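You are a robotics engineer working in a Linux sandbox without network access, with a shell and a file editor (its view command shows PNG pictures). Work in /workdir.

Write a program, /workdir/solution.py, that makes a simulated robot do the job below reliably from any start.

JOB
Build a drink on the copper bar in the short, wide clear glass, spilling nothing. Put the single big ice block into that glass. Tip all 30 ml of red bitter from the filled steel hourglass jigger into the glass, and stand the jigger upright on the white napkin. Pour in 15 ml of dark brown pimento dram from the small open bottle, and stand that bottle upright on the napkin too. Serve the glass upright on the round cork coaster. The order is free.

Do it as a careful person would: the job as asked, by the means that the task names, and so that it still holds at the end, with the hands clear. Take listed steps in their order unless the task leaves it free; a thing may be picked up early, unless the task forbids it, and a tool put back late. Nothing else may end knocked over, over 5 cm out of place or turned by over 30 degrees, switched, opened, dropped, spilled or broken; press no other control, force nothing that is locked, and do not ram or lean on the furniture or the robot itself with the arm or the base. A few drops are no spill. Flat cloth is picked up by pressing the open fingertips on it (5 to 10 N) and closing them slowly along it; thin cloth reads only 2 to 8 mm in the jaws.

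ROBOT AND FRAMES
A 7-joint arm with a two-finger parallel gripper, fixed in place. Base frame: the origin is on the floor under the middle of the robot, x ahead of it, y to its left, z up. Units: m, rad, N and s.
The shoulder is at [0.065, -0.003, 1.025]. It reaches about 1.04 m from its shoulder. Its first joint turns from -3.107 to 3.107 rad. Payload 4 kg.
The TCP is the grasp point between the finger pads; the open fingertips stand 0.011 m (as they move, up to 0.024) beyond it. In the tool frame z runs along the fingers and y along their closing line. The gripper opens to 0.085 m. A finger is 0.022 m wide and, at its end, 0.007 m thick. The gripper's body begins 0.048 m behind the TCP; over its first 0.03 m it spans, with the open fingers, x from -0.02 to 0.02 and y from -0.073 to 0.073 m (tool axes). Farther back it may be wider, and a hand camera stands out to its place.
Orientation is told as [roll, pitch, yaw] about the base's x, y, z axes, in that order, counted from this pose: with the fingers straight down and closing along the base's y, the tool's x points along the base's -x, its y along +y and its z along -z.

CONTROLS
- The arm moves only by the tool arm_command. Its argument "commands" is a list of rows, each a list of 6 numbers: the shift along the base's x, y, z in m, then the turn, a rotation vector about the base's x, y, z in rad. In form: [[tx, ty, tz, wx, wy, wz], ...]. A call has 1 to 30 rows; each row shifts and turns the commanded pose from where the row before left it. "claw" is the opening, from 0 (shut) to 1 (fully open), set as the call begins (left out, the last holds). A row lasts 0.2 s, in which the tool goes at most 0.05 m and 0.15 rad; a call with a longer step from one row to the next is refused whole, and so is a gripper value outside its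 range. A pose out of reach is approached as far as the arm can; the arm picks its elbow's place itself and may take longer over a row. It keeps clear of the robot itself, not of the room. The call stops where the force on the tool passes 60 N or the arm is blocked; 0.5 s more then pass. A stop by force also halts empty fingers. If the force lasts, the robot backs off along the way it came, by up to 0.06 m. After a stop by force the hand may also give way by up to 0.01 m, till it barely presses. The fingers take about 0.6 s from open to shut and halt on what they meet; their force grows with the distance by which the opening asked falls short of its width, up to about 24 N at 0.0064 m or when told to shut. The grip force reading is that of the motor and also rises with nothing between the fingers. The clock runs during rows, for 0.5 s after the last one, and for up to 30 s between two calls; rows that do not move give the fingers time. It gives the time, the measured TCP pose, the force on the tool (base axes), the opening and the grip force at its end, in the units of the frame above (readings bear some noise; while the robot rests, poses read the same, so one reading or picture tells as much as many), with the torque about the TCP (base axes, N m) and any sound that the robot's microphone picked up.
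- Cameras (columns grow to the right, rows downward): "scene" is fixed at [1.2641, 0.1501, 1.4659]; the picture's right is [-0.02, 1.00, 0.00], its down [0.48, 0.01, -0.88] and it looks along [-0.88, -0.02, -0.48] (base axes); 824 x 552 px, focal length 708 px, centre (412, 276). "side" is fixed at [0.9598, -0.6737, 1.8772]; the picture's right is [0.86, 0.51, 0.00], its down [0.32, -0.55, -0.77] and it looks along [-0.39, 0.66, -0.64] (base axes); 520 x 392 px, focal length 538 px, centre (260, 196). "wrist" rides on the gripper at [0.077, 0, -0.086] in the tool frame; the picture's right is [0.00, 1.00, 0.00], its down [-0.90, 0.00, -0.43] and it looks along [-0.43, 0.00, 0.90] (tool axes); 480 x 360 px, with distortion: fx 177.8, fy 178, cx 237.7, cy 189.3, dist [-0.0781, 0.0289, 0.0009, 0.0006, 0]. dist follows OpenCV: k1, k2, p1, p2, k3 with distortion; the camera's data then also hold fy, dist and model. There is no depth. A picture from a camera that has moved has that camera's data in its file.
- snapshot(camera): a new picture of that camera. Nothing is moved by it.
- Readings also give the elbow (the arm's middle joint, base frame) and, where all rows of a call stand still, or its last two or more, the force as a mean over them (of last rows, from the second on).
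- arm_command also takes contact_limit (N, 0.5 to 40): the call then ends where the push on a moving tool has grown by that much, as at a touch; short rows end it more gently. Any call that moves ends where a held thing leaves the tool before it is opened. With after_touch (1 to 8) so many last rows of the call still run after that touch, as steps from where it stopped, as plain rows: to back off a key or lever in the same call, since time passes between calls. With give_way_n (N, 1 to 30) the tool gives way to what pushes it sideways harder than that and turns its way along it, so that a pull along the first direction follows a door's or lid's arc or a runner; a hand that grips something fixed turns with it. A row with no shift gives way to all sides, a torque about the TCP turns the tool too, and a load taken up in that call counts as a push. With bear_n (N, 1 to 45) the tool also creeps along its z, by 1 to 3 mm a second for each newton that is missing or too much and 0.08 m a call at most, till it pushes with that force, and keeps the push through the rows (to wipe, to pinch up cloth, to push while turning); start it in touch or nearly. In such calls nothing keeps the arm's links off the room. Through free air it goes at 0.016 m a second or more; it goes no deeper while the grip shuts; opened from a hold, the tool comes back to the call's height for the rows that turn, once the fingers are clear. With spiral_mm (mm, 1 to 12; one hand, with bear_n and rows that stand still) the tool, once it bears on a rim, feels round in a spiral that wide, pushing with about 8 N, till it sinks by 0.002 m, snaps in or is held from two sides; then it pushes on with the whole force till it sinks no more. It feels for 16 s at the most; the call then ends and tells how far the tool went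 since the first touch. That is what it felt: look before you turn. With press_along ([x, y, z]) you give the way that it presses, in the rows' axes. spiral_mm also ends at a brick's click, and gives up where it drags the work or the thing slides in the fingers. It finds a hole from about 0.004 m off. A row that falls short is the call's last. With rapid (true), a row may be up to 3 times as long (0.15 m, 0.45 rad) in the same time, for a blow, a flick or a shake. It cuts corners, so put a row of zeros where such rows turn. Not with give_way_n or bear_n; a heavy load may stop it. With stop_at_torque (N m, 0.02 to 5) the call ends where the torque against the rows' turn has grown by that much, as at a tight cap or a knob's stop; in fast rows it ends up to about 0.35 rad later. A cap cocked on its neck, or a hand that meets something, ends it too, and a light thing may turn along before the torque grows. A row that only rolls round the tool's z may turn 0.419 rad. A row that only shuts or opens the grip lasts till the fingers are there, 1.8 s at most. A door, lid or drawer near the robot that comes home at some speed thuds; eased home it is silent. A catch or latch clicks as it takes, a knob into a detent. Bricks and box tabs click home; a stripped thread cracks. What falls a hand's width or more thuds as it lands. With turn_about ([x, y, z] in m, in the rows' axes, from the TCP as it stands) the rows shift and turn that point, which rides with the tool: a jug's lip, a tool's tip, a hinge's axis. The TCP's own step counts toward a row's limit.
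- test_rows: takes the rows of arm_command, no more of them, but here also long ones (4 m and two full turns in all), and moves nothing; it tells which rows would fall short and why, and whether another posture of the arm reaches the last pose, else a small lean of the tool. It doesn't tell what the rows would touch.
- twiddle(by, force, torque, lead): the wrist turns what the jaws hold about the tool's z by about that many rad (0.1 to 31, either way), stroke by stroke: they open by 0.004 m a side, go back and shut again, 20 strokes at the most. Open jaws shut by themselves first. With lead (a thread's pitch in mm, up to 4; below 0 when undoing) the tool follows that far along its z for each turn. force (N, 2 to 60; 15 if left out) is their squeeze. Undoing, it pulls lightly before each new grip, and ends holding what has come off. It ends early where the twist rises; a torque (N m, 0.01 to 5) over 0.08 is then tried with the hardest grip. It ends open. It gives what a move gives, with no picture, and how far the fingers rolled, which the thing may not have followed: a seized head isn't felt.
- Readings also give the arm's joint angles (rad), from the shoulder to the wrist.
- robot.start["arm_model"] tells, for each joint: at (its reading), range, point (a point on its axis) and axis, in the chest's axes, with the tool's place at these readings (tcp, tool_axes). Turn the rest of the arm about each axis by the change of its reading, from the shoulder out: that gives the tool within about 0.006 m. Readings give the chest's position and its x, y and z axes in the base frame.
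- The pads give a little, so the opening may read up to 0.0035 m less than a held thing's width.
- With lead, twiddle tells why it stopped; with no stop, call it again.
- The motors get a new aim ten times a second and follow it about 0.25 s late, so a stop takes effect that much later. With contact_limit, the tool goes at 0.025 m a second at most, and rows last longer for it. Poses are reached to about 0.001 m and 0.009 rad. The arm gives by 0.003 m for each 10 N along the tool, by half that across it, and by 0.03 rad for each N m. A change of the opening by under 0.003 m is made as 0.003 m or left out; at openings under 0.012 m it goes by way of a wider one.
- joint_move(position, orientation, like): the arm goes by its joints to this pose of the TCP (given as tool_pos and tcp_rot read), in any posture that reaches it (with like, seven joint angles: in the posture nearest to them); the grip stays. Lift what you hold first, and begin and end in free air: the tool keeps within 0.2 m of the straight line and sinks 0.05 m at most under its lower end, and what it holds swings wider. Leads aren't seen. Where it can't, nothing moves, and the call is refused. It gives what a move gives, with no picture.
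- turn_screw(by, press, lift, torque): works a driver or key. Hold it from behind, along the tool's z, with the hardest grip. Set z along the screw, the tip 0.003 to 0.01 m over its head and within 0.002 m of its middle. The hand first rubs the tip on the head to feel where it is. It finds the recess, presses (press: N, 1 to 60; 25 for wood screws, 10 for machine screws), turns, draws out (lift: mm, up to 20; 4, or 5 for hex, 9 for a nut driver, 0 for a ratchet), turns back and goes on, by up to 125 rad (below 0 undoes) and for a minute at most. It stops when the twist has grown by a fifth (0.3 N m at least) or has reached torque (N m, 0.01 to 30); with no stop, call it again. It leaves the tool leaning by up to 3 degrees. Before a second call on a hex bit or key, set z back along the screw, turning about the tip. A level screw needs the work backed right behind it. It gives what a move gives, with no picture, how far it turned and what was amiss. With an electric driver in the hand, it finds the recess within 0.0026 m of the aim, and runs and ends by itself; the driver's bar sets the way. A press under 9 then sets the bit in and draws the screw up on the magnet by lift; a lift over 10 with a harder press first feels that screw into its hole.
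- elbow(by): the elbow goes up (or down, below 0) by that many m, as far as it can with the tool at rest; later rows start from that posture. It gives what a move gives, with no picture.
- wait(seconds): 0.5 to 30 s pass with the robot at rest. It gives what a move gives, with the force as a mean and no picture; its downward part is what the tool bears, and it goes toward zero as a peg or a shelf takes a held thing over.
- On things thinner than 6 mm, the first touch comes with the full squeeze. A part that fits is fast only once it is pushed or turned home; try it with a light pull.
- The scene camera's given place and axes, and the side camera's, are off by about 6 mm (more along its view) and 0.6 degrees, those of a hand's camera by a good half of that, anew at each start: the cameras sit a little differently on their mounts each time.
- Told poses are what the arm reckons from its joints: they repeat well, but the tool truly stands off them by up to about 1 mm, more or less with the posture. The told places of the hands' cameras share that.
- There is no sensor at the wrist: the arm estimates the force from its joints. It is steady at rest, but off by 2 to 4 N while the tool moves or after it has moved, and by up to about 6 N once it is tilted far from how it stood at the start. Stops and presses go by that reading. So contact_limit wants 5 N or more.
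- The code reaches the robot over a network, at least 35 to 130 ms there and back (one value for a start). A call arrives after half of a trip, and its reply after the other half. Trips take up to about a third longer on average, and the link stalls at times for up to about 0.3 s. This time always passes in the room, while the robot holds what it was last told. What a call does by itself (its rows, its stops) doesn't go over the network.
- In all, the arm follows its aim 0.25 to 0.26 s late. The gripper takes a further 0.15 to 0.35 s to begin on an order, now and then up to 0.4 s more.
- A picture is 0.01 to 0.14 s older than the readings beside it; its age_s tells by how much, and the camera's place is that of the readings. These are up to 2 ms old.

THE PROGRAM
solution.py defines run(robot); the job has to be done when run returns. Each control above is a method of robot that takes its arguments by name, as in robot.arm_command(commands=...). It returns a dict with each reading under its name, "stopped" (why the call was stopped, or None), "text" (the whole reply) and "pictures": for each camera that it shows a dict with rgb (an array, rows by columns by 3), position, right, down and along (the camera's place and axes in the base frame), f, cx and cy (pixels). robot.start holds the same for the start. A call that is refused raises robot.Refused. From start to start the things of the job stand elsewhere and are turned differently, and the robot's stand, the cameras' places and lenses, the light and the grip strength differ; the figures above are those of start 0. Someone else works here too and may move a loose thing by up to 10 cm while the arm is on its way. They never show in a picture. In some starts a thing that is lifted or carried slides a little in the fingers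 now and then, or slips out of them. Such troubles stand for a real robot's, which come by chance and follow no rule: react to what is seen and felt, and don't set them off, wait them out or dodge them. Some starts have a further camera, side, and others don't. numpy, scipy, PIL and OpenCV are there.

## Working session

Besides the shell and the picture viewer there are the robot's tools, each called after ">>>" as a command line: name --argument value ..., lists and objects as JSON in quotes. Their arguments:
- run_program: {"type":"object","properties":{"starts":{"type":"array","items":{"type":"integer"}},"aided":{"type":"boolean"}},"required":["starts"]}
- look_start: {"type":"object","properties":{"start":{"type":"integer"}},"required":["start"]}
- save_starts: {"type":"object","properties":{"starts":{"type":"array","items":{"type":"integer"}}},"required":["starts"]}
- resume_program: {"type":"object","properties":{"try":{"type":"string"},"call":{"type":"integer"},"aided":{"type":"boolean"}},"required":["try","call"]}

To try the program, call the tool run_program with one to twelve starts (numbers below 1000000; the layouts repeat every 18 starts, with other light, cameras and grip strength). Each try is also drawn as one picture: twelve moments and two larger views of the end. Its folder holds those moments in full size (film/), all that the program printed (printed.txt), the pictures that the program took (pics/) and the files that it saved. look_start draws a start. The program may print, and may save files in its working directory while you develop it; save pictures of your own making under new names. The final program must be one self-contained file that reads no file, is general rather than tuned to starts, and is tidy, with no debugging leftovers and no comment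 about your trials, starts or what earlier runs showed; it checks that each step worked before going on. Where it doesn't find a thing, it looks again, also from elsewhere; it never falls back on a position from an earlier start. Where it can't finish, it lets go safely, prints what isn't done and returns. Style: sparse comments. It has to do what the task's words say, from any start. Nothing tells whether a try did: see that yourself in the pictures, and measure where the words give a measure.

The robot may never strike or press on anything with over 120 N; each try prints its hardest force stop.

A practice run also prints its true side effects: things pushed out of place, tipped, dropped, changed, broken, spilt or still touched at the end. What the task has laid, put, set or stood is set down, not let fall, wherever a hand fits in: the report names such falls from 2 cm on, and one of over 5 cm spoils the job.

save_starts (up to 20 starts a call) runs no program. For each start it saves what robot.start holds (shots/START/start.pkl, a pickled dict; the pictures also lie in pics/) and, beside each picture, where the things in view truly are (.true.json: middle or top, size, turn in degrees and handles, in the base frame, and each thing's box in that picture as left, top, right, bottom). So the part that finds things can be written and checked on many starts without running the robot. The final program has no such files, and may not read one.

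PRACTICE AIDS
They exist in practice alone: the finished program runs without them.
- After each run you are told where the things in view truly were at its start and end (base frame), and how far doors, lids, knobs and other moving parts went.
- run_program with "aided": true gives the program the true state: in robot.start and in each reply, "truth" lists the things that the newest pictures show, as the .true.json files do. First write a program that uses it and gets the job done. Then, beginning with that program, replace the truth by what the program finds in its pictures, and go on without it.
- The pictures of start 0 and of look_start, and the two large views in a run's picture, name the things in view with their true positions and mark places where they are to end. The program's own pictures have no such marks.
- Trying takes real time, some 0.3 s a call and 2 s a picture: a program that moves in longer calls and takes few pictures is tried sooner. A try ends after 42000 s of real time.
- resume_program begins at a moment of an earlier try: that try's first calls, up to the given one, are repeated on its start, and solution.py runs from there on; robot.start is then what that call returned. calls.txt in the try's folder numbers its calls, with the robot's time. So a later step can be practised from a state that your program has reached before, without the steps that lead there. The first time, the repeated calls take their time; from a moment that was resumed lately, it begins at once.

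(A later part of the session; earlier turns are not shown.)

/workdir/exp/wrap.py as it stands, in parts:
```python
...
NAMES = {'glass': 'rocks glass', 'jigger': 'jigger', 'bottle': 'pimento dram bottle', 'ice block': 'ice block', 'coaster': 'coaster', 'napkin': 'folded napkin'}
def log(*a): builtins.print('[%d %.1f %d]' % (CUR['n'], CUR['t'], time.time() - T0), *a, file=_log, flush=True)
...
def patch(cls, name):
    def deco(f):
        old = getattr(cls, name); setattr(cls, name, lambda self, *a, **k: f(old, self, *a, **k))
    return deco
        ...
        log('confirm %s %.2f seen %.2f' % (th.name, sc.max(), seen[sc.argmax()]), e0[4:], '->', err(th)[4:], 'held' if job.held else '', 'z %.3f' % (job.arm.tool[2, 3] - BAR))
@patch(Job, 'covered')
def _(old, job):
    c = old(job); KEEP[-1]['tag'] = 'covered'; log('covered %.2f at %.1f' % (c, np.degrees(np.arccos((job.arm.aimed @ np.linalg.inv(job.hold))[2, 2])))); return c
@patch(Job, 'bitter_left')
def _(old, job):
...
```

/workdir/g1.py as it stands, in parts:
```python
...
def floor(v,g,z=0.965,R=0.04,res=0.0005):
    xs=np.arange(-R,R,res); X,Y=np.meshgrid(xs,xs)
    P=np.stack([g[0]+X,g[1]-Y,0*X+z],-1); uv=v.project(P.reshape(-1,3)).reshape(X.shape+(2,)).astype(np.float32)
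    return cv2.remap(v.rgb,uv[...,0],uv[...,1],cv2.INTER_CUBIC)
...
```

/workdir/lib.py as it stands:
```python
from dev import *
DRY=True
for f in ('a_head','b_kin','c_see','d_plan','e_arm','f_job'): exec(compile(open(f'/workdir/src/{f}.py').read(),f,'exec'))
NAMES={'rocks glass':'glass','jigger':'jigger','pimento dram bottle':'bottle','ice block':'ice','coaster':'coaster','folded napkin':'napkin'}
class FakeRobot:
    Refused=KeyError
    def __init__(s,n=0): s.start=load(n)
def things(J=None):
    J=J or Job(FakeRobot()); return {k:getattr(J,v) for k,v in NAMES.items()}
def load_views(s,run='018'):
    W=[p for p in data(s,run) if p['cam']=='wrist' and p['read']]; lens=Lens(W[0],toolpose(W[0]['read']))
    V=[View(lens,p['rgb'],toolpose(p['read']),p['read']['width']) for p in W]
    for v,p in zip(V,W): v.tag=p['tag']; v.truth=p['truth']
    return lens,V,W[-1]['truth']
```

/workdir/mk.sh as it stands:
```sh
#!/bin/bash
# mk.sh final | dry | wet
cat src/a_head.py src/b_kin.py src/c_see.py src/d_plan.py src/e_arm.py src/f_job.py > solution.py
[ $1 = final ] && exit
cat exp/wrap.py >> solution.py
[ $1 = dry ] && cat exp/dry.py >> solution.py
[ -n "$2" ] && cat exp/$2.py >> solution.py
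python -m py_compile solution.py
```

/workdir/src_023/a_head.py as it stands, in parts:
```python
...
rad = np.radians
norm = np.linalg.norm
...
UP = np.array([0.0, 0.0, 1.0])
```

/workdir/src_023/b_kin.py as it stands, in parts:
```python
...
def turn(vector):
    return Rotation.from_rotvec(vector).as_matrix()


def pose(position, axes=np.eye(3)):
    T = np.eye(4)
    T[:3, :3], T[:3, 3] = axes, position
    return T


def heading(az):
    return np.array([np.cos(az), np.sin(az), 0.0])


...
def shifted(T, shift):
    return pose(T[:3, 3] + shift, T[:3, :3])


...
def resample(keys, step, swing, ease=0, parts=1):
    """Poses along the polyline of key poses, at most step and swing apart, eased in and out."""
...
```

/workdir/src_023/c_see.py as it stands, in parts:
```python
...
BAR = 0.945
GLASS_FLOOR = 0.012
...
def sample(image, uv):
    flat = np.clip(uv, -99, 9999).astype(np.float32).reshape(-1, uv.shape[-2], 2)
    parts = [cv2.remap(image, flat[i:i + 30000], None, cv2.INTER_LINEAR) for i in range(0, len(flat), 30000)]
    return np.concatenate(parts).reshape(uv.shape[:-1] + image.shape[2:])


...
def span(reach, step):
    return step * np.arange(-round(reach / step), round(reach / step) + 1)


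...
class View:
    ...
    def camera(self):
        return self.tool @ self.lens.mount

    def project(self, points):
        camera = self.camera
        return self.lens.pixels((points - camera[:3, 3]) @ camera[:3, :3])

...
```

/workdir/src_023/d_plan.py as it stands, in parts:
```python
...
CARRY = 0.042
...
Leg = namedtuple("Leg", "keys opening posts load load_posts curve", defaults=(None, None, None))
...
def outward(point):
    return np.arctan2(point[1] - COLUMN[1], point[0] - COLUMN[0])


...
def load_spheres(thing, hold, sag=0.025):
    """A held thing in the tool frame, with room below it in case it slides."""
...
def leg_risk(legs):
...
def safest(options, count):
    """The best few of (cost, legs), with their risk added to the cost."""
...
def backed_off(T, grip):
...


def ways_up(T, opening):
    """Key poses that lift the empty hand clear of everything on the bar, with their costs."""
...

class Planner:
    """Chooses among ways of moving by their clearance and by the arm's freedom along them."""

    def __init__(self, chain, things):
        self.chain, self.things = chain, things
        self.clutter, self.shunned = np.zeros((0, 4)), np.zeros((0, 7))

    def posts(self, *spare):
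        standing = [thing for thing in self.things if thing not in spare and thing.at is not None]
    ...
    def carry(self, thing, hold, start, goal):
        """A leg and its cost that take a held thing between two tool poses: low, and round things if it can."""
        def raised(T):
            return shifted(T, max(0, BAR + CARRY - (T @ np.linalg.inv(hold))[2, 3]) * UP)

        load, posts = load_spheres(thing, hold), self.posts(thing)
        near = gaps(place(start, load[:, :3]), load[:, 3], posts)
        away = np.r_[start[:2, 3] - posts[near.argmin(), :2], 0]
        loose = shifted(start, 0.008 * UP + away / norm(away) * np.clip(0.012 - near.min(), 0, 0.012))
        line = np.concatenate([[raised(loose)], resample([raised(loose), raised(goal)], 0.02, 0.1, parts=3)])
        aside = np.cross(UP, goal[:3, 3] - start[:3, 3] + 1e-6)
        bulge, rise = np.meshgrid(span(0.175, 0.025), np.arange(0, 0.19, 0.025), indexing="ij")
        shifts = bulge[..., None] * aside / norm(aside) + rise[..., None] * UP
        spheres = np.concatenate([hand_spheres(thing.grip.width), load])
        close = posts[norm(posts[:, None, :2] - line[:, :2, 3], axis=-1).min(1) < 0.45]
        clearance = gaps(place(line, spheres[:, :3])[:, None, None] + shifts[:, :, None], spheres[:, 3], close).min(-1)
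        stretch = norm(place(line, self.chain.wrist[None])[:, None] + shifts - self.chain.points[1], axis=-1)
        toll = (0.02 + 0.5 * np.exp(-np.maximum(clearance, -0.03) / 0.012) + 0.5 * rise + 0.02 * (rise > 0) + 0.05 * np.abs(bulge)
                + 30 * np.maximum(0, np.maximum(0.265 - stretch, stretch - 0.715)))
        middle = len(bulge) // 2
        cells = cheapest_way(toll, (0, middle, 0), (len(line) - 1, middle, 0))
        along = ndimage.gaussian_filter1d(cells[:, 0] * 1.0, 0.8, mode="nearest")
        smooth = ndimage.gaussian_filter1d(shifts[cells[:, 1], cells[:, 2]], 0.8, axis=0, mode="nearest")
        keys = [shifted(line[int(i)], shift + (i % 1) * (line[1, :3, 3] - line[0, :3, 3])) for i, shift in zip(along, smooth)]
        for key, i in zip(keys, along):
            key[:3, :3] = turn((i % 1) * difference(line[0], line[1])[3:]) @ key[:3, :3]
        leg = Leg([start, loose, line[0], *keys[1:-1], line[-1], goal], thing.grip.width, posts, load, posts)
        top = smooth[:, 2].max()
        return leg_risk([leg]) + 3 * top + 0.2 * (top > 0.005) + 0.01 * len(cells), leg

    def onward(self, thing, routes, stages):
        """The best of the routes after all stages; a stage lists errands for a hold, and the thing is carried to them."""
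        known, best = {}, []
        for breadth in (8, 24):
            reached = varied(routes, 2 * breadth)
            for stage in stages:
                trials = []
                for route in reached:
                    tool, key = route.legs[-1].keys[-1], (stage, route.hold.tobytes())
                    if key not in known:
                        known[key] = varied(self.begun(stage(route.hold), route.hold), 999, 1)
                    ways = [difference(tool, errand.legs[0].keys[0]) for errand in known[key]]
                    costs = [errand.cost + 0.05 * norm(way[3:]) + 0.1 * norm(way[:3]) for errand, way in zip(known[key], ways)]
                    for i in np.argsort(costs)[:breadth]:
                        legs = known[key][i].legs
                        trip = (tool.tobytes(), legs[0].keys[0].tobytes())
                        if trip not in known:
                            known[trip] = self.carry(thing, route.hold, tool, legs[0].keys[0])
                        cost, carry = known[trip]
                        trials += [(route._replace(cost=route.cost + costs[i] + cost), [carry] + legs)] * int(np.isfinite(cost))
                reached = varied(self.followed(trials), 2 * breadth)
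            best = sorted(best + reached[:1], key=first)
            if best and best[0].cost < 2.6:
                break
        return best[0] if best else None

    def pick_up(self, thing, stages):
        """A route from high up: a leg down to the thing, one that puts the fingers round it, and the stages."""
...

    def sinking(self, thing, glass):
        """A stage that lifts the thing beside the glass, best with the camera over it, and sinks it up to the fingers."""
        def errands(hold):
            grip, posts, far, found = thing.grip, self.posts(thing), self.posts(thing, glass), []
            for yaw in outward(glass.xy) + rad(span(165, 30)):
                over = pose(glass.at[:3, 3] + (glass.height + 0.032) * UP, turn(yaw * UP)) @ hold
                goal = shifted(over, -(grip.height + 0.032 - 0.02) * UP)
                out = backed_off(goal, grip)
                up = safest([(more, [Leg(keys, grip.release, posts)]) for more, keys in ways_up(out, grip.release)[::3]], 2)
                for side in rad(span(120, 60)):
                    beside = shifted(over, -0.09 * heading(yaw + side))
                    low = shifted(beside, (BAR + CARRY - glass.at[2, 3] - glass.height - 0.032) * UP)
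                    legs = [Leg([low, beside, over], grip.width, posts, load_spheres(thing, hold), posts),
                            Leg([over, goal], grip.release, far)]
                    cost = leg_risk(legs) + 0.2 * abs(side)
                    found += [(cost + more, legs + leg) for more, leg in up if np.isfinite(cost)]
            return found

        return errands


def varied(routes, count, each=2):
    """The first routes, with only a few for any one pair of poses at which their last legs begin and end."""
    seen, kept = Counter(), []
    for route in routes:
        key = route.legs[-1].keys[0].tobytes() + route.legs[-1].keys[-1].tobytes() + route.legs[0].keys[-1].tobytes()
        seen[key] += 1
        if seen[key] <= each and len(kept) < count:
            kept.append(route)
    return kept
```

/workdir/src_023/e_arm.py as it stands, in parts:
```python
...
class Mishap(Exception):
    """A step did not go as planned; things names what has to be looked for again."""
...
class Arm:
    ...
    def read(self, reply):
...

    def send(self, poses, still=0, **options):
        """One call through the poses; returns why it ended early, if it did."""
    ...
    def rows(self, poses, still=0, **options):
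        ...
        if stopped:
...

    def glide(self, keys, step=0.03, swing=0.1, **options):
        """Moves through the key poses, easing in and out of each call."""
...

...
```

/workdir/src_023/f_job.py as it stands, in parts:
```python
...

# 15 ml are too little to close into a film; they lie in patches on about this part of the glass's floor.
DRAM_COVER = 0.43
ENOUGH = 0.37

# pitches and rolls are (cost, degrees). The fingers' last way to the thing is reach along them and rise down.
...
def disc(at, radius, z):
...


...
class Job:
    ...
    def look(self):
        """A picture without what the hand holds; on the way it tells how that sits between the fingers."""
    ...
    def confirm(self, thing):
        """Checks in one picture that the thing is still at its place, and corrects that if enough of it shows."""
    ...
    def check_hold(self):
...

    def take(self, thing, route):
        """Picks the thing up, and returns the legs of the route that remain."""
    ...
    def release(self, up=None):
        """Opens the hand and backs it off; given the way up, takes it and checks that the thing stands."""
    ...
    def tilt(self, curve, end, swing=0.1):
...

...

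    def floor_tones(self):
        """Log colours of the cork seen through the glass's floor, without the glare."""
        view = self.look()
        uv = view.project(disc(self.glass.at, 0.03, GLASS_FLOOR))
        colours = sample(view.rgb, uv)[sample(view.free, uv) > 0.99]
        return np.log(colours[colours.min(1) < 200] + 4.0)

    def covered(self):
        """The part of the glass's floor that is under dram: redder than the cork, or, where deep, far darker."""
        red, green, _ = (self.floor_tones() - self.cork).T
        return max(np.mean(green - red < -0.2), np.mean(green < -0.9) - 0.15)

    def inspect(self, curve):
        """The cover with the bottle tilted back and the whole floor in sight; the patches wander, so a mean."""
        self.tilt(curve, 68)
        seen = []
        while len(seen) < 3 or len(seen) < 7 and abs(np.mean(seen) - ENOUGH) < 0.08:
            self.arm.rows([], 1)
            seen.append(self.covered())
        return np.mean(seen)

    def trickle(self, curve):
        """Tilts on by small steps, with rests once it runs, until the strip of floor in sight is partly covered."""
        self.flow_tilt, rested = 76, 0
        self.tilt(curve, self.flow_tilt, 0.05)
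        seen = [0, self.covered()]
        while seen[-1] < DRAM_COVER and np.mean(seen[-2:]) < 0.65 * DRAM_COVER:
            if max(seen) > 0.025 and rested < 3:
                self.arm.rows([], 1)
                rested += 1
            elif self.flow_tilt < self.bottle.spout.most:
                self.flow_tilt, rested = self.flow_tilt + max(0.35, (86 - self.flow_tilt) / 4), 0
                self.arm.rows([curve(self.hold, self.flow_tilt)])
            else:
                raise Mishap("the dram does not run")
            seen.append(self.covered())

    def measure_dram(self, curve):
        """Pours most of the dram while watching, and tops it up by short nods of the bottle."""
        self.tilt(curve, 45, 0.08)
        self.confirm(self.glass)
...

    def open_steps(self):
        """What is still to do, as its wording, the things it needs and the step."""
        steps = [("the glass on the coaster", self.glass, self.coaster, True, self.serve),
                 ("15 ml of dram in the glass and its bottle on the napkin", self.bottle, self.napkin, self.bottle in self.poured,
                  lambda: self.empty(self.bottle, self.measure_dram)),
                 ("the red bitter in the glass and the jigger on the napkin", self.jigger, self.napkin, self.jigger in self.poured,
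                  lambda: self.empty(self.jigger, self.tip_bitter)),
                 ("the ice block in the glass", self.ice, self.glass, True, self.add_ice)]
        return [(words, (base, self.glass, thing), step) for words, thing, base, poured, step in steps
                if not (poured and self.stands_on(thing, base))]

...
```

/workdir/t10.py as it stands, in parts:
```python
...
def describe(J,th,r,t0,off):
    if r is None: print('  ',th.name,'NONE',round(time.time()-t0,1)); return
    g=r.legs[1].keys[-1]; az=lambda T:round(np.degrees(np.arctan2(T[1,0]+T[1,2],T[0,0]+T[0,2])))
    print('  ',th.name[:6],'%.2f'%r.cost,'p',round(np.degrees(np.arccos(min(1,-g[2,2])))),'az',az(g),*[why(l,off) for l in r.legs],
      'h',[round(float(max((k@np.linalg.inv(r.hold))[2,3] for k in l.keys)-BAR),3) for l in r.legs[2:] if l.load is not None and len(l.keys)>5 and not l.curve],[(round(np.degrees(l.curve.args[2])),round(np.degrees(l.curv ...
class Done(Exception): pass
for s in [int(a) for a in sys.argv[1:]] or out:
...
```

View /workdir/v/a.png

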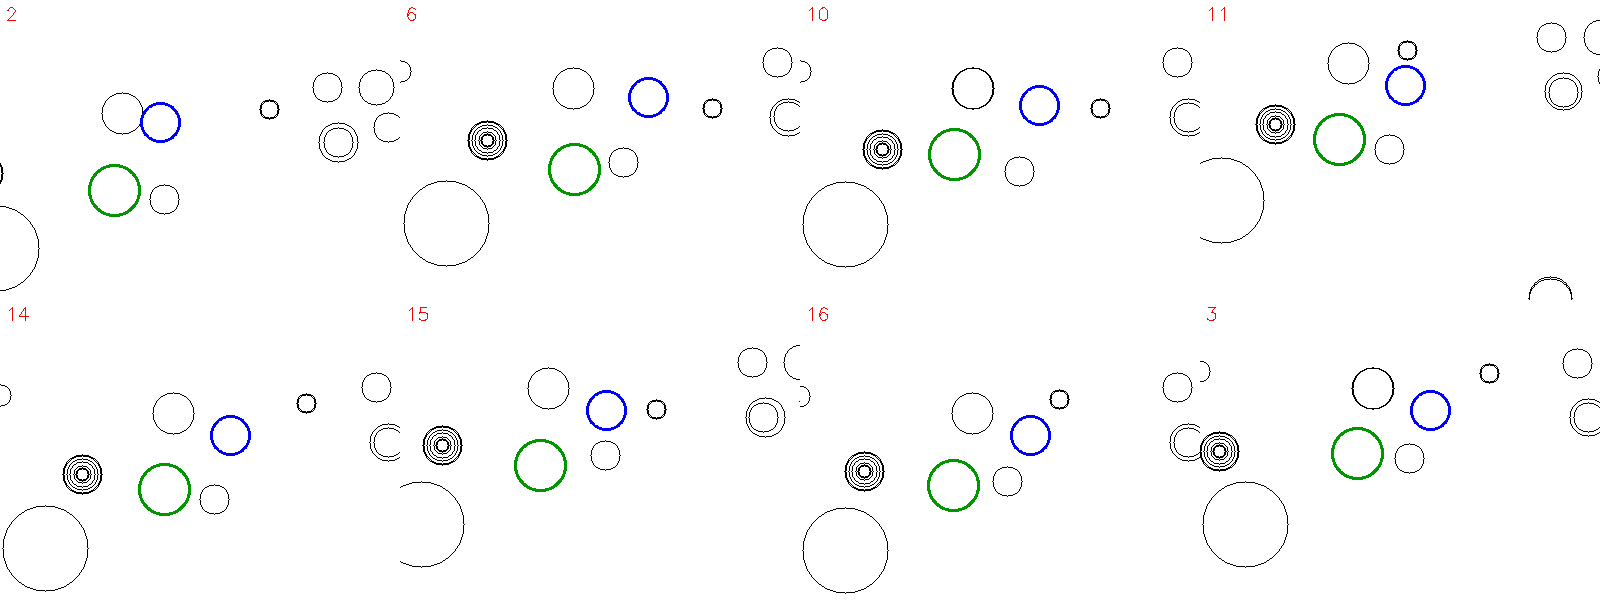

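```bash
cd /workdir; python - <<'E'
import re
p='src/d_plan.py'; s=open(p).read()
s=s.replace('np.meshgrid(span(0.175, 0.025), np.arange(0, 0.19, 0.025), indexing="ij")','np.meshgrid(0.032 * np.sinh(span(2.4, 0.2)), np.arange(0, 0.19, 0.025), indexing="ij")')
s=s.replace('''+ 0.5 * rise + 0.02 * (rise > 0) + 0.05 * np.abs(bulge)''','''+ rise + 0.05 * (rise > 0) + 0.05 * np.abs(bulge)''')
s=s.replace('leg_risk([leg]) + 3 * top + 0.2 * (top > 0.005) + 0.01 * len(cells), leg','leg_risk([leg]) + 5 * top + 0.25 * (top > 0.005) + 0.008 * len(cells), leg')
s=s.replace("best[0].cost < 2.6","best[0].cost < 2.8")
old=s[s.index('    def sinking('):s.index('def varied(')]
new='''    def sinking(self, thing, glass):
        """A stage that lifts the thing beside the glass, best with the camera over it, and sinks it up to the fingers."""
        def errands(hold):
            grip, posts, far, found = thing.grip, self.posts(thing), self.posts(thing, glass), []
            for yaw in outward(glass.xy) + rad(span(165, 30)):
                mouth = pose(glass.at[:3, 3] + glass.height * UP, turn(yaw * UP))
                over, *inside = mouth @ edge_first(thing.radius, grip.height - 0.02) @ hold
                out = backed_off(inside[-1], grip)
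                up = safest([(more, [Leg(keys, grip.release, posts)]) for more, keys in ways_up(out, grip.release)[::3]], 2)
                for side in rad(span(120, 60)):
                    beside = shifted(over, -0.09 * heading(yaw + side))
                    low = pose(np.r_[beside[:2, 3], BAR + CARRY + grip.height], inside[-1][:3, :3])
                    legs = [Leg([low, pose(beside[:3, 3], low[:3, :3]), over], grip.width, posts, load_spheres(thing, hold), posts),
                            Leg([over, *inside], grip.release, far)]
                    cost = leg_risk(legs) + 0.2 * abs(side)
                    found += [(cost + more, legs + leg) for more, leg in up if np.isfinite(cost)]
            return found

        return errands


'''
s=s.replace(old,new)
s=s.replace('''class Planner:''','''def edge_first(half, depth):
    """Poses of a block about the mouth of a glass that it only just fits.

    Tilted, it dips one edge well inside the rim and leans that on the wall, so that the other edge is sure to pass."""
    steps = ((0, 0.036, 0), (-0.004, 0.01, 14), (-0.004, -0.005, 14), (0.003, -0.005, 14), (0, -0.014, 14), (0, -0.022, 0), (0, -depth, 0))
    return np.array([pose([-half - outwards, 0, z], turn([0, -rad(tilt), 0])) @ pose([half, 0, 0]) for outwards, z, tilt in steps])


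class Planner:''')
open(p,'w').write(s)

p='src/f_job.py'; s=open(p).read()
s=s.replace('''# 15 ml are too little to close into a film; they lie in patches on about this part of the glass's floor.
DRAM_COVER = 0.43
ENOUGH = 0.37
''','''# 15 ml of dram lie in patches on the glass's floor and raise its mean log(red / green) by about this.
DRAM_TINT = 0.4
ENOUGH = 0.345
''')
old=s[s.index('    def floor_tones('):s.index('    def open_steps(')]
new='''    def floor_tones(self):
        """Log colours of the glass's floor as far as it shows through the mouth, without the glare."""
        view, glass = self.look(), self.glass
        points, eye = disc(glass.at, 0.032, GLASS_FLOOR), view.camera[:3, 3]
        mouth = points + (eye - points) * (glass.height - GLASS_FLOOR) / (eye[2] - points[0, 2])
        uv = view.project(points)
        seen = sample(view.free, uv) > 0.99
        direct = seen & (norm(mouth[:, :2] - glass.xy, axis=1) < glass.rim - 0.003)
        colours = sample(view.rgb, uv)[direct if direct.mean() > 0.12 else seen]
        return np.log(colours[colours.min(1) < 200] + 4.0)

    def tint(self):
        """How much redder than the bare cork the floor is, and the part of it that is under dram."""
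        red, green, _ = (self.floor_tones() - self.cork).T
        return max(np.mean(red - green), -0.45 * np.mean(green)), np.mean((red - green > 0.2) | (green < -1.2))

    def inspect(self, curve):
        """The tint with the bottle tilted back and out of the way; the patches wander, so a mean."""
        self.tilt(curve, 68)
        seen = []
        while len(seen) < 3 or len(seen) < 9 and abs(np.mean(seen) - ENOUGH) < 0.12 / np.sqrt(len(seen)):
            self.arm.rows([], 1)
            seen.append(self.tint()[0])
        return np.mean(seen)

    def trickle(self, curve):
        """Tilts on by small steps, with rests once it runs, until the strip of floor in sight is partly covered."""
        self.flow_tilt, rested = 76, 0
        self.tilt(curve, self.flow_tilt, 0.05)
        seen = [0, self.tint()[1]]
        while seen[-1] < 0.6 and np.mean(seen[-2:]) < 0.38:
            if max(seen) > 0.025 and rested < 3:
                self.arm.rows([], 1)
                rested += 1
            elif self.flow_tilt < self.bottle.spout.most:
                self.flow_tilt, rested = self.flow_tilt + max(0.35, (86 - self.flow_tilt) / 4), 0
                self.arm.rows([curve(self.hold, self.flow_tilt)])
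            else:
                raise Mishap("the dram does not run")
            seen.append(self.tint()[1])

    def nod(self, curve, rests):
        """Tips to where the dram ran, rests for some rows and comes back, all in one call so that the time is sure."""
        self.tilt(curve, self.flow_tilt - 4, 0.05)
        short = [3.5, 2.6, 1.7, 0.9, 0.3] + [0] * rests + [1, 3, 6, 9, 11]
        self.arm.rows([curve(self.hold, self.flow_tilt - by) for by in short])

    def measure_dram(self, curve):
        """Pours most of the dram while watching, and tops it up by short nods of the bottle."""
        self.tilt(curve, 45, 0.08)
        self.confirm(self.glass)
        if self.cork is None:
            self.tilt(curve, 68, 0.08)
            self.cork, tint = np.median(self.floor_tones(), 0), 0
        else:
            tint, self.flow_tilt = self.inspect(curve), self.flow_tilt - 1.5
        if tint < 0.04:
            self.trickle(curve)
            tint = self.inspect(curve)
        while tint < ENOUGH:
            if self.flow_tilt > self.bottle.spout.most:
                raise Mishap("too little dram came")
            self.nod(curve, int(np.clip(6 + (DRAM_TINT - tint) / 0.04, 7, 10)))
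            before, tint = tint, self.inspect(curve)
            self.flow_tilt += 0.25 * (tint < before + 0.04)
        self.poured.add(self.bottle)

    def add_ice(self):
        arm, glass, planned = self.arm, self.glass, self.glass.xy
        carry, over, sink, up = self.take(self.ice, self.planner.pick_up(self.ice, [self.planner.sinking(self.ice, glass)]))
        self.carry(carry.keys + over.keys[:2], glass)
        arm.glide([shifted(sink.keys[0], np.r_[glass.xy - planned, 0])], 0.025)
        self.confirm(glass)
        keys = [shifted(key, np.r_[glass.xy - planned, 0]) for key in sink.keys]
        arm.glide(keys[:2], 0.008)
        stopped = arm.send([*resample(keys[1:5], 0.002, 0.1), *resample(keys[4:], 0.004, 0.06)], contact_limit=7)
        self.check_hold()
        if stopped and arm.tool[2, 3] > keys[-1][2, 3] + 0.012:
            arm.glide(keys[:1], 0.012)
            raise Mishap("the ice block meets the rim", glass)
        self.release(up)

'''
s=s.replace(old,new)
open(p,'w').write(s)

p='exp/wrap.py'; s=open(p).read()
s=s.replace('''@patch(Job, 'covered')
def _(old, job):
    c = old(job); KEEP[-1]['tag'] = 'covered'; log('covered %.2f at %.1f' % (c, ''','''@patch(Job, 'tint')
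def _(old, job):
    c = old(job); KEEP[-1]['tag'] = 'covered'; log('covered %.2f tint %.2f at %.1f' % (c[1], c[0], ''')
s=s.replace('''@patch(Job, 'bitter_left')''','''@patch(Job, 'inspect')
def _(old, job, *a):
    c = old(job, *a); log('INSPECT %.3f flow %.1f' % (c, job.flow_tilt)); return c
@patch(Job, 'bitter_left')''')
open(p,'w').write(s)
p='exp/dry.py'; s=open(p).read().replace('self.covered()','self.tint()'); open(p,'w').write(s)
E
sed -i 's/round(time.time()-t0,1))$/round(time.time()-T00[0],1)); T00[0]=time.time()/; s/^class Done/T00=[time.time()]\nclass Done/' t10.py
cat > plans.sh <<'E'
(python t14.py 022 0 2 3 5 9 10 12 13 14 > /tmp/p1.txt 2>&1 ) & (python t14.py 022 15 16 17 > /tmp/p2.txt 2>&1; python t14.py 023 1 4 6 7 8 11 >> /tmp/p2.txt 2>&1); wait; cat /tmp/p1.txt /tmp/p2.txt | grep -v "^       \[" | cut -c1-150
E
timeout 570 bash plans.sh
```

```text
0 coa 519,19 nap 625,425 gla 420,161 bot 487,-184 jig 373,298 ice 702,166
   glass 0.64 p 0 az 28 - - - - - h [0.042] [] end 30 2.7
   bottle 1.82 p 70 az 8 H15@87%(487,-184) - - - H15@17%(519,19) - H15@0%(666,430) h [0.061, 0.069] [(74, -42)] end 60 6.7
   jigger 1.61 p 56 az 1 H13@75%(373,298) - - H11@12%(519,19) - - H13@0%(570,355) h [0.042, 0.05] [(-65, 0)] end 30 9.6
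   ice bl 1.07 p 10 az -3 - - - L11@61%(519,19) - - h [0.042] [] end 62 2.2
2 coa 630,-71 nap 757,246 gla 495,21 bot 596,-335 jig 469,238 ice 649,28
   glass 1.45 p 15 az -92 H15@90%(495,21) - L-2@0%(477,-54) - H15@0%(630,-71) h [0.042] [] end -90 3.2
   bottle 1.49 p 77 az -15 H13@88%(596,-335) - - - - - H13@0%(797,288) h [0.061, 0.069] [(72, -42)] end 30 4.6
   jigger 1.97 p 56 az 68 H13@75%(469,238) - - H11@12%(630,-71) - - H13@0%(694,243) h [0.042, 0.05] [(68, 0)] end 60 7.4
   ice bl 0.79 p 0 az -90 - - - L11@61%(630,-71) - - h [0.042] [] end -67 4.9
3 coa 556,15 nap 703,327 gla 471,161 bot 553,-261 jig 397,278 ice 567,119
   glass 1.13 p 0 az 28 - - L15@86%(567,119) - - h [0.042] [] end -60 4.3
   bottle 2.24 p 77 az -30 H13@88%(553,-261) - - - - - H13@0%(744,329) h [0.061, 0.069] [(66, -42)] end 30 10.1
   jigger 2.05 p 56 az 128 H13@75%(397,278) - - H11@12%(556,15) - - H13@0%(643,261) h [0.042, 0.05] [(77, 0)] end 30 13.1
   ice bl 0.76 p 0 az -60 - - - L11@61%(556,15) - - h [0.042] [] end -88 3.9
5 coa 580,-69 nap 697,242 gla 470,62 bot 550,-199 jig 404,227 ice 573,33
   glass 0.99 p 0 az 37 - - L10@50%(427,-52) - - h [0.042] [] end 60 4.6
   bottle 1.40 p 77 az 8 H13@88%(550,-199) - - - H15@17%(580,-69) - H13@0%(729,267) h [0.061, 0.069] [(79, -42)] end 30 5.7
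   jigger 1.84 p 56 az 76 H13@75%(404,227) - - H11@12%(580,-69) - - H12@16%(687,153) h [0.042, 0.05] [(67, 0)] end 90 10.4
   ice bl 0.69 p 0 az -60 - - - L11@61%(580,-69) - - h [0.042] [] end -68 4.4
9 coa 579,-130 nap 682,339 gla 525,132 bot 555,-336 jig 440,188 ice 563,36
   glass 0.76 p 0 az -61 - - - - - h [0.042] [] end -60 6.9
   bottle 2.27 p 77 az -15 H13@88%(555,-336) - - - - - H13@0%(711,367) h [0.061, 0.162] [(65, -42)] end 90 10.8
   jigger 2.00 p 56 az 61 H13@75%(440,188) - - H11@12%(579,-130) - - H13@0%(680,250) h [0.042, 0.05] [(61, 0)] end 60 12.9
   ice bl 0.73 p 0 az -120 - - - L11@61%(579,-130) - - h [0.042] [] end -104 5.2
10 coa 558,9 nap 673,354 gla 460,178 bot 549,-135 jig 467,301 ice 592,138
   glass 0.74 p 0 az 28 - - - - - h [0.042] [] end 30 4.3
   bottle 1.75 p 70 az 23 H15@87%(549,-135) - - - - - H15@0%(730,358) h [0.061, 0.069] [(66, -42)] end 60 7.0
   jigger 1.59 p 56 az 1 H13@75%(467,301) - - H11@12%(558,9) - - H13@0%(631,307) h [0.042, 0.05] [(-74, 0)] end 0 9.1
   ice bl 0.75 p 0 az -56 - - - L11@61%(558,9) - - h [0.042] [] end -89 3.9
12 coa 579,-69 nap 686,280 gla 470,62 bot 550,-200 jig 399,180 ice 604,58
   glass 0.65 p 0 az 29 - - - - - h [0.042] [] end 30 4.6
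   bottle 1.46 p 77 az 8 H13@88%(550,-200) - - - - - H13@0%(744,274) h [0.061, 0.069] [(72, -42)] end 30 5.6
   jigger 1.76 p 56 az -22 H13@75%(399,180) - - H11@12%(579,-69) - - H13@0%(637,240) h [0.042, 0.05] [(-68, 0)] end 0 9.1
   ice bl 0.71 p 0 az -110 - - - L11@61%(579,-69) - - h [0.042] [] end -98 4.2
13 coa 529,29 nap 648,460 gla 410,267 bot 472,-331 jig 306,325 ice 526,125
   glass 0.96 p 0 az 104 - - - - - h [0.042] [] end 90 3.3
   bottle 2.45 p 70 az -97 H15@87%(472,-331) - - H3@34%(526,125) - - H15@0%(701,482) h [0.061, 0.069] [(-113, 42)] end 30 10.8
   jigger 1.89 p 56 az 121 H13@75%(306,325) - - H11@12%(529,29) - - H13@0%(624,401) h [0.042, 0.05] [(79, 0)] end 60 13.3
   ice bl 0.69 p 0 az -72 - - - L11@61%(529,29) - - h [0.042] [] end -86 3.3
14 coa 629,29 nap 732,379 gla 520,161 bot 598,-134 jig 457,313 ice 648,129
   glass 0.78 p 0 az 28 - - - - - h [0.042] [] end 60 4.3
   bottle 1.34 p 77 az 15 H13@88%(598,-134) - - - - - H13@0%(739,436) h [0.061, 0.069] [(75, -42)] end 60 3.7
   jigger 1.95 p 56 az 68 H13@75%(457,313) - - H11@12%(629,29) - - H13@0%(681,341) h [0.042, 0.05] [(78, 0)] end 60 7.2
   ice bl 0.79 p 0 az -90 - - - L11@61%(629,29) - - h [0.042] [] end -87 3.4
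15 coa 580,-19 nap 675,412 gla 471,112 bot 540,-214 jig 469,212 ice 561,110
   glass 0.93 p 0 az 35 - - L12@43%(561,110) - - h [0.042] [] end 30 3.1
   bottle 1.58 p 77 az 8 H13@88%(540,-214) - - - - - H13@0%(714,424) h [0.061, 0.069] [(77, -42)] end 90 5.4
   jigger 2.27 p 56 az -21 H13@75%(469,212) - H15@96%(580,-19) H4@10%(580,-19) H15@0%(580,-19) - H13@15%(634,333) h [0.042, 0.05] [(-107, 45)] end 30 
   ice bl 0.69 p 0 az -97 - - - L11@61%(580,-19) - - h [0.042] [] end -92 3.8
16 coa 620,6 nap 743,320 gla 521,161 bot 592,-170 jig 449,219 ice 612,114
   glass 1.48 p 0 az 103 - - L15@31%(612,114) - - h [0.117] [] end 120 4.5
   bottle 1.70 p 77 az 8 H13@88%(592,-170) - - - H15@19%(620,6) - H13@0%(801,315) h [0.061, 0.069] [(65, -42)] end 30 5.3
   jigger 2.50 p 56 az -21 H13@75%(449,219) - L10@96%(612,114) H4@10%(620,6) L10@0%(612,114) - H13@0%(695,280) h [0.042, 0.05] [(-119, 45)] end 0 9.1
   ice bl 0.75 p 0 az -84 - - - L11@61%(620,6) - - h [0.042] [] end -89 5.1
17 coa 606,-130 nap 718,271 gla 521,62 bot 585,-359 jig 450,256 ice 682,85
   glass 0.65 p 0 az 28 - - - - - h [0.042] [] end 30 6.0
   bottle 2.30 p 77 az -38 H13@88%(585,-359) - - - - - H13@0%(776,273) h [0.061, 0.136] [(59, -42)] end 30 7.5
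   jigger 2.00 p 56 az 76 H13@75%(450,256) - - H11@12%(606,-130) - - H13@0%(675,225) h [0.042, 0.05] [(62, 0)] end 0 11.7
   ice bl 0.85 p 0 az -137 - - - L11@61%(606,-130) - - h [0.042] [] end -103 5.9
1 coa 580,-19 nap 692,403 gla 470,111 bot 535,-222 jig 426,263 ice 609,84
   glass 0.68 p 0 az 29 - - - - - h [0.042] [] end 30 4.4
   bottle 1.55 p 77 az 0 H13@88%(535,-222) - - - - - H13@0%(727,424) h [0.061, 0.069] [(77, -42)] end 60 6.3
   jigger 1.83 p 56 az -7 H13@75%(426,263) - - H11@12%(580,-19) - - H13@0%(672,316) h [0.042, 0.05] [(-62, 0)] end 0 11.5
   ice bl 0.78 p 0 az -55 - - - L11@61%(580,-19) - - h [0.042] [] end -62 4.9
4 coa 572,73 nap 689,332 gla 462,205 bot 542,-262 jig 518,284 ice 698,127
   glass 0.61 p 0 az 14 - - - - - h [0.042] [] end 0 4.8
   bottle 1.52 p 70 az -7 H15@87%(542,-262) - - - - - H15@0%(716,383) h [0.061, 0.069] [(125, -42)] end 60 10.5
   jigger 1.52 p 56 az 0 H13@75%(518,284) - - H11@12%(572,73) - - H13@0%(649,252) h [0.042, 0.05] [(-59, 0)] end 0 8.1
   ice block NONE 0.0
6 coa 589,49 nap 683,350 gla 445,196 bot 531,-124 jig 467,325 ice 575,147
   glass 0.85 p 0 az 44 - - - - - h [0.042] [] end 60 5.8
   bottle 1.58 p 77 az 15 H13@88%(531,-124) - - - - - H13@0%(740,341) h [0.061, 0.069] [(77, -42)] end 30 7.9
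   jigger 1.92 p 56 az 120 H13@75%(467,325) - H15@92%(589,49) H11@12%(589,49) - - H13@0%(595,364) h [0.042, 0.05] [(95, 0)] end 60 9.3
   ice bl 0.69 p 0 az -90 - - - L11@61%(589,49) - - h [0.042] [] end -85 5.5
7 coa 498,-36 nap 622,339 gla 415,171 bot 497,-174 jig 411,341 ice 685,142
   glass 0.63 p 0 az 28 - - - - - h [0.042] [] end 30 3.6
   bottle 1.50 p 70 az 23 H15@87%(497,-174) - - - - - H15@0%(662,348) h [0.061, 0.069] [(75, -42)] end 60 8.3
   jigger 1.88 p 56 az 83 H13@75%(411,341) - - H11@12%(498,-36) - - H13@0%(574,264) h [0.042, 0.05] [(93, 0)] end 60 10.4
   ice bl 0.93 p 0 az -122 - - - L11@61%(498,-36) - - h [0.042] [] end -125 4.3
8 coa 583,-34 nap 674,390 gla 470,161 bot 535,-162 jig 467,316 ice 621,172
   glass 0.64 p 0 az 28 - - - - - h [0.042] [] end 30 5.3
   bottle 2.36 p 77 az 15 H13@88%(535,-162) - - - - - H13@0%(713,377) h [0.061, 0.162] [(76, -42)] end 90 5.9
   jigger 1.71 p 56 az 8 H13@75%(467,316) - - H11@12%(583,-34) - - H13@15%(595,350) h [0.042, 0.05] [(-79, 0)] end 30 10.5
   ice bl 0.74 p 0 az -100 - - - L11@61%(583,-34) - - h [0.042] [] end -94 5.4
11 coa 529,-20 nap 640,301 gla 420,111 bot 499,-149 jig 351,115 ice 549,79
   glass 1.08 p 0 az -152 - - L11@0%(351,115) - - h [0.042] [] end -150 2.8
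   bottle 1.57 p 77 az 30 H13@88%(499,-149) - - - - - H13@0%(661,355) h [0.061, 0.069] [(70, -42)] end 90 6.0
   jigger 1.67 p 56 az -37 H13@75%(351,115) - - H11@12%(529,-20) - - H13@0%(606,219) h [0.042, 0.05] [(-55, 0)] end 0 6.7
   ice bl 0.66 p 0 az -90 - - - L11@61%(529,-20) - - h [0.042] [] end -92 2.8
```

```bash
cd /workdir; sed -i 's/+ rise + 0.05 \* (rise > 0) + 0.05/+ 2 * rise + 0.1 * (rise > 0) + 0.05/; s/0.032 \* np.sinh(span(2.4, 0.2))/0.032 * np.sinh(span(2.6, 0.2))/' src/d_plan.py; (python t14.py 022 9 16 15 13 > /tmp/p1.txt &) ; python t14.py 022 17 2 3 | grep -v "^       \[" | cut -c1-150;  python t14.py 023 8 | grep -v "^       \[" | cut -c1-150; sleep 5; grep -v "^       \[" /tmp/p1.txt | cut -c1-150
```

```text
17 coa 606,-130 nap 718,271 gla 521,62 bot 585,-359 jig 450,256 ice 682,85
   glass 0.65 p 0 az 28 - - - - - h [0.042] [] end 30 4.4
   bottle 2.14 p 77 az -38 H13@88%(585,-359) - - - L6@19%(606,-130) - H13@0%(776,273) h [0.061, 0.069] [(66, -42)] end 30 5.6
   jigger 1.88 p 56 az 76 H13@75%(450,256) - - H11@12%(606,-130) - - H13@0%(629,268) h [0.042, 0.05] [(62, 0)] end 60 8.2
   ice bl 0.85 p 0 az -137 - - - L11@61%(606,-130) - - h [0.042] [] end -103 4.0
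2 coa 630,-71 nap 757,246 gla 495,21 bot 596,-335 jig 469,238 ice 649,28
   glass 1.45 p 15 az -92 H15@90%(495,21) - L-2@0%(477,-54) - H15@0%(630,-71) h [0.042] [] end -90 3.1
   bottle 1.47 p 77 az -22 H13@88%(596,-335) - - - - - H13@0%(797,288) h [0.061, 0.069] [(80, -42)] end 30 4.0
   jigger 1.85 p 56 az 68 H13@75%(469,238) - - H11@12%(630,-71) - - H13@0%(697,180) h [0.042, 0.05] [(75, 0)] end 30 6.7
   ice bl 0.79 p 0 az -90 - - - L11@61%(630,-71) - - h [0.042] [] end -67 3.6
3 coa 556,15 nap 703,327 gla 471,161 bot 553,-261 jig 397,278 ice 567,119
   glass 1.01 p 0 az 111 - - L15@85%(567,119) - - h [0.042] [] end 120 3.4
   bottle 2.21 p 77 az -37 H13@88%(553,-261) - - - - - H13@0%(744,329) h [0.061, 0.069] [(66, -42)] end 30 7.2
   jigger 1.96 p 56 az 128 H13@75%(397,278) - - H11@12%(556,15) - - H13@0%(643,261) h [0.042, 0.05] [(92, 0)] end 90 9.9
   ice bl 0.76 p 0 az -60 - - - L11@61%(556,15) - - h [0.042] [] end -88 2.6
8 coa 583,-34 nap 674,390 gla 470,161 bot 535,-162 jig 467,316 ice 621,172
   glass 0.64 p 0 az 28 - - - - - h [0.042] [] end 30 3.7
   bottle 2.33 p 77 az 15 H13@88%(535,-162) - - - - - H13@0%(713,377) h [0.061, 0.156] [(76, -42)] end 90 4.4
   jigger 1.71 p 56 az 8 H13@75%(467,316) - - H11@12%(583,-34) - - H13@15%(595,350) h [0.042, 0.05] [(-79, 0)] end 30 7.9
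   ice bl 0.74 p 0 az -100 - - - L11@61%(583,-34) - - h [0.042] [] end -94 4.0
9 coa 579,-130 nap 682,339 gla 525,132 bot 555,-336 jig 440,188 ice 563,36
   glass 0.76 p 0 az -61 - - - - - h [0.042] [] end -60 4.9
   bottle 2.26 p 77 az -15 H13@88%(555,-336) - - - - - H13@0%(740,338) h [0.061, 0.149] [(65, -42)] end 60 7.4
   jigger 1.96 p 56 az 113 H13@75%(440,188) - - H11@12%(579,-130) - - H13@0%(680,250) h [0.042, 0.05] [(61, 0)] end 60 8.7
   ice bl 0.73 p 0 az -120 - - - L11@61%(579,-130) - - h [0.042] [] end -104 3.5
16 coa 620,6 nap 743,320 gla 521,161 bot 592,-170 jig 449,219 ice 612,114
   glass 1.62 p 0 az -54 - - L13@72%(612,114) - - h [0.117] [] end -90 4.1
   bottle 1.50 p 77 az 8 H13@88%(592,-170) - - - L14@17%(750,-209) - H13@0%(801,315) h [0.061, 0.069] [(73, -42)] end 30 4.8
   jigger 2.50 p 56 az -21 H13@75%(449,219) - L10@96%(612,114) H4@10%(620,6) L10@0%(612,114) - H13@0%(695,280) h [0.042, 0.05] [(-119, 45)] end 0 7.9
   ice bl 0.75 p 0 az -84 - - - L11@61%(620,6) - - h [0.042] [] end -89 3.7
15 coa 580,-19 nap 675,412 gla 471,112 bot 540,-214 jig 469,212 ice 561,110
   glass 0.93 p 0 az 35 - - L12@43%(561,110) - - h [0.042] [] end 30 2.8
   bottle 1.58 p 77 az 8 H13@88%(540,-214) - - - - - H13@0%(702,463) h [0.061, 0.069] [(77, -42)] end 90 5.5
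   jigger 2.27 p 56 az -21 H13@75%(469,212) - H15@96%(580,-19) H4@10%(580,-19) H15@0%(580,-19) - H13@15%(634,333) h [0.042, 0.05] [(-107, 45)] end 30 
   ice bl 0.69 p 0 az -97 - - - L11@61%(580,-19) - - h [0.042] [] end -92 3.7
13 coa 529,29 nap 648,460 gla 410,267 bot 472,-331 jig 306,325 ice 526,125
   glass 0.96 p 0 az 104 - - - - - h [0.042] [] end 90 2.5
   bottle 2.45 p 70 az -97 H15@87%(472,-331) - - H3@34%(526,125) - - H15@0%(701,482) h [0.061, 0.069] [(-113, 42)] end 30 8.4
   jigger 1.85 p 56 az 128 H13@75%(306,325) - - H11@12%(529,29) - - H13@0%(682,378) h [0.042, 0.05] [(94, 0)] end 90 9.2
   ice bl 0.69 p 0 az -72 - - - L11@61%(529,29) - - h [0.042] [] end -86 2.7
```

```bash
cd /workdir; cat > exp/ice.py <<'E'
START = int(os.getcwd().split('start')[-1].split('/')[0])
_steps0 = Job.open_steps
Job.open_steps = lambda job: [s for s in _steps0(job) if s[0].startswith(('the glass on', 'the ice'))]
def _sweep(self):
    arm, glass, planned = self.arm, self.glass, self.glass.xy
    carry, over, sink, up = self.take(self.ice, self.planner.pick_up(self.ice, [self.planner.sinking(self.ice, glass)]))
    self.carry(carry.keys + over.keys[:2], glass)
    sg = 1 if START % 2 else -1
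    for aside in ((0, 0), (2, 0), (-2, 0), (0, 2), (0, -2), (4, 0), (-4, 0), (0, 4), (3, -3), (-3, -3), (6, 0), (-6, 0), (0, 0)):
        aside = np.array(aside) * sg
        off = sink.keys[-1][:3, :2] @ aside / 1000; off[2] = 0
        arm.glide([shifted(sink.keys[0], np.r_[glass.xy - planned, 0])], 0.025)
        self.confirm(glass)
        keys = [shifted(key, np.r_[glass.xy - planned, 0] + off) for key in sink.keys]
        arm.glide(keys[:2], 0.008)
        g0 = np.array(TR['rocks glass']['centre'])
        stopped = arm.send([*resample(keys[1:5], 0.002, 0.1), *resample(keys[4:], 0.004, 0.06)], contact_limit=7)
        self.look(); t = TR['ice block']; g = TR['rocks glass']
        log('TRY', aside, bool(stopped), 'left %.1f' % ((arm.tool[2, 3] - keys[-1][2, 3]) * 1e3), 'ice tilt', t['tilt'], 'ice-glass', np.round((np.array(t['centre']) - g['centre']) * 1e3), 'glass', np.round((g['centre'] - g0) * 1e3), g['tilt'])
        if tuple(aside) == (0, 0) and CUR.get('once'): return self.release(up)
        CUR['once'] = 1
        arm.glide([shifted(arm.aimed, (keys[0][2, 3] - arm.aimed[2, 3]) * UP)], 0.012)
        if t['tilt'] > 6:
            Job.add_ice = _add0; raise Mishap('pivoted', glass)
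        self.carry(over.keys[1:2], glass)
_add0 = Job.add_ice
if START % 18 in (4, 1, 2, 3, 7, 8): Job.add_ice = _sweep
else:
    _carry0 = Job.carry; DROPPED = set()
    def _carry(self, keys, towards=None):
        if self.held.name in DROPPED: return _carry0(self, keys, towards)
        DROPPED.add(self.held.name); arm = self.arm
        path = resample([arm.aimed, *keys[:-1 if self.held is self.glass else -3]], 0.025, 0.08, ease=2); k = max(2, len(path) // 2 - 2)
        arm.send(path[:k]); log('DROP', self.held.name)
        try: arm.rows(path[k:k + 25], claw=1.0)
        finally: self.look(); log('after drop', TR[NAMES[self.held.name]], arm.width)
        self.check_hold(); raise Mishap('dropped')
    Job.carry = _carry
E
./mk.sh wet ice
```

```text
(no output)
```

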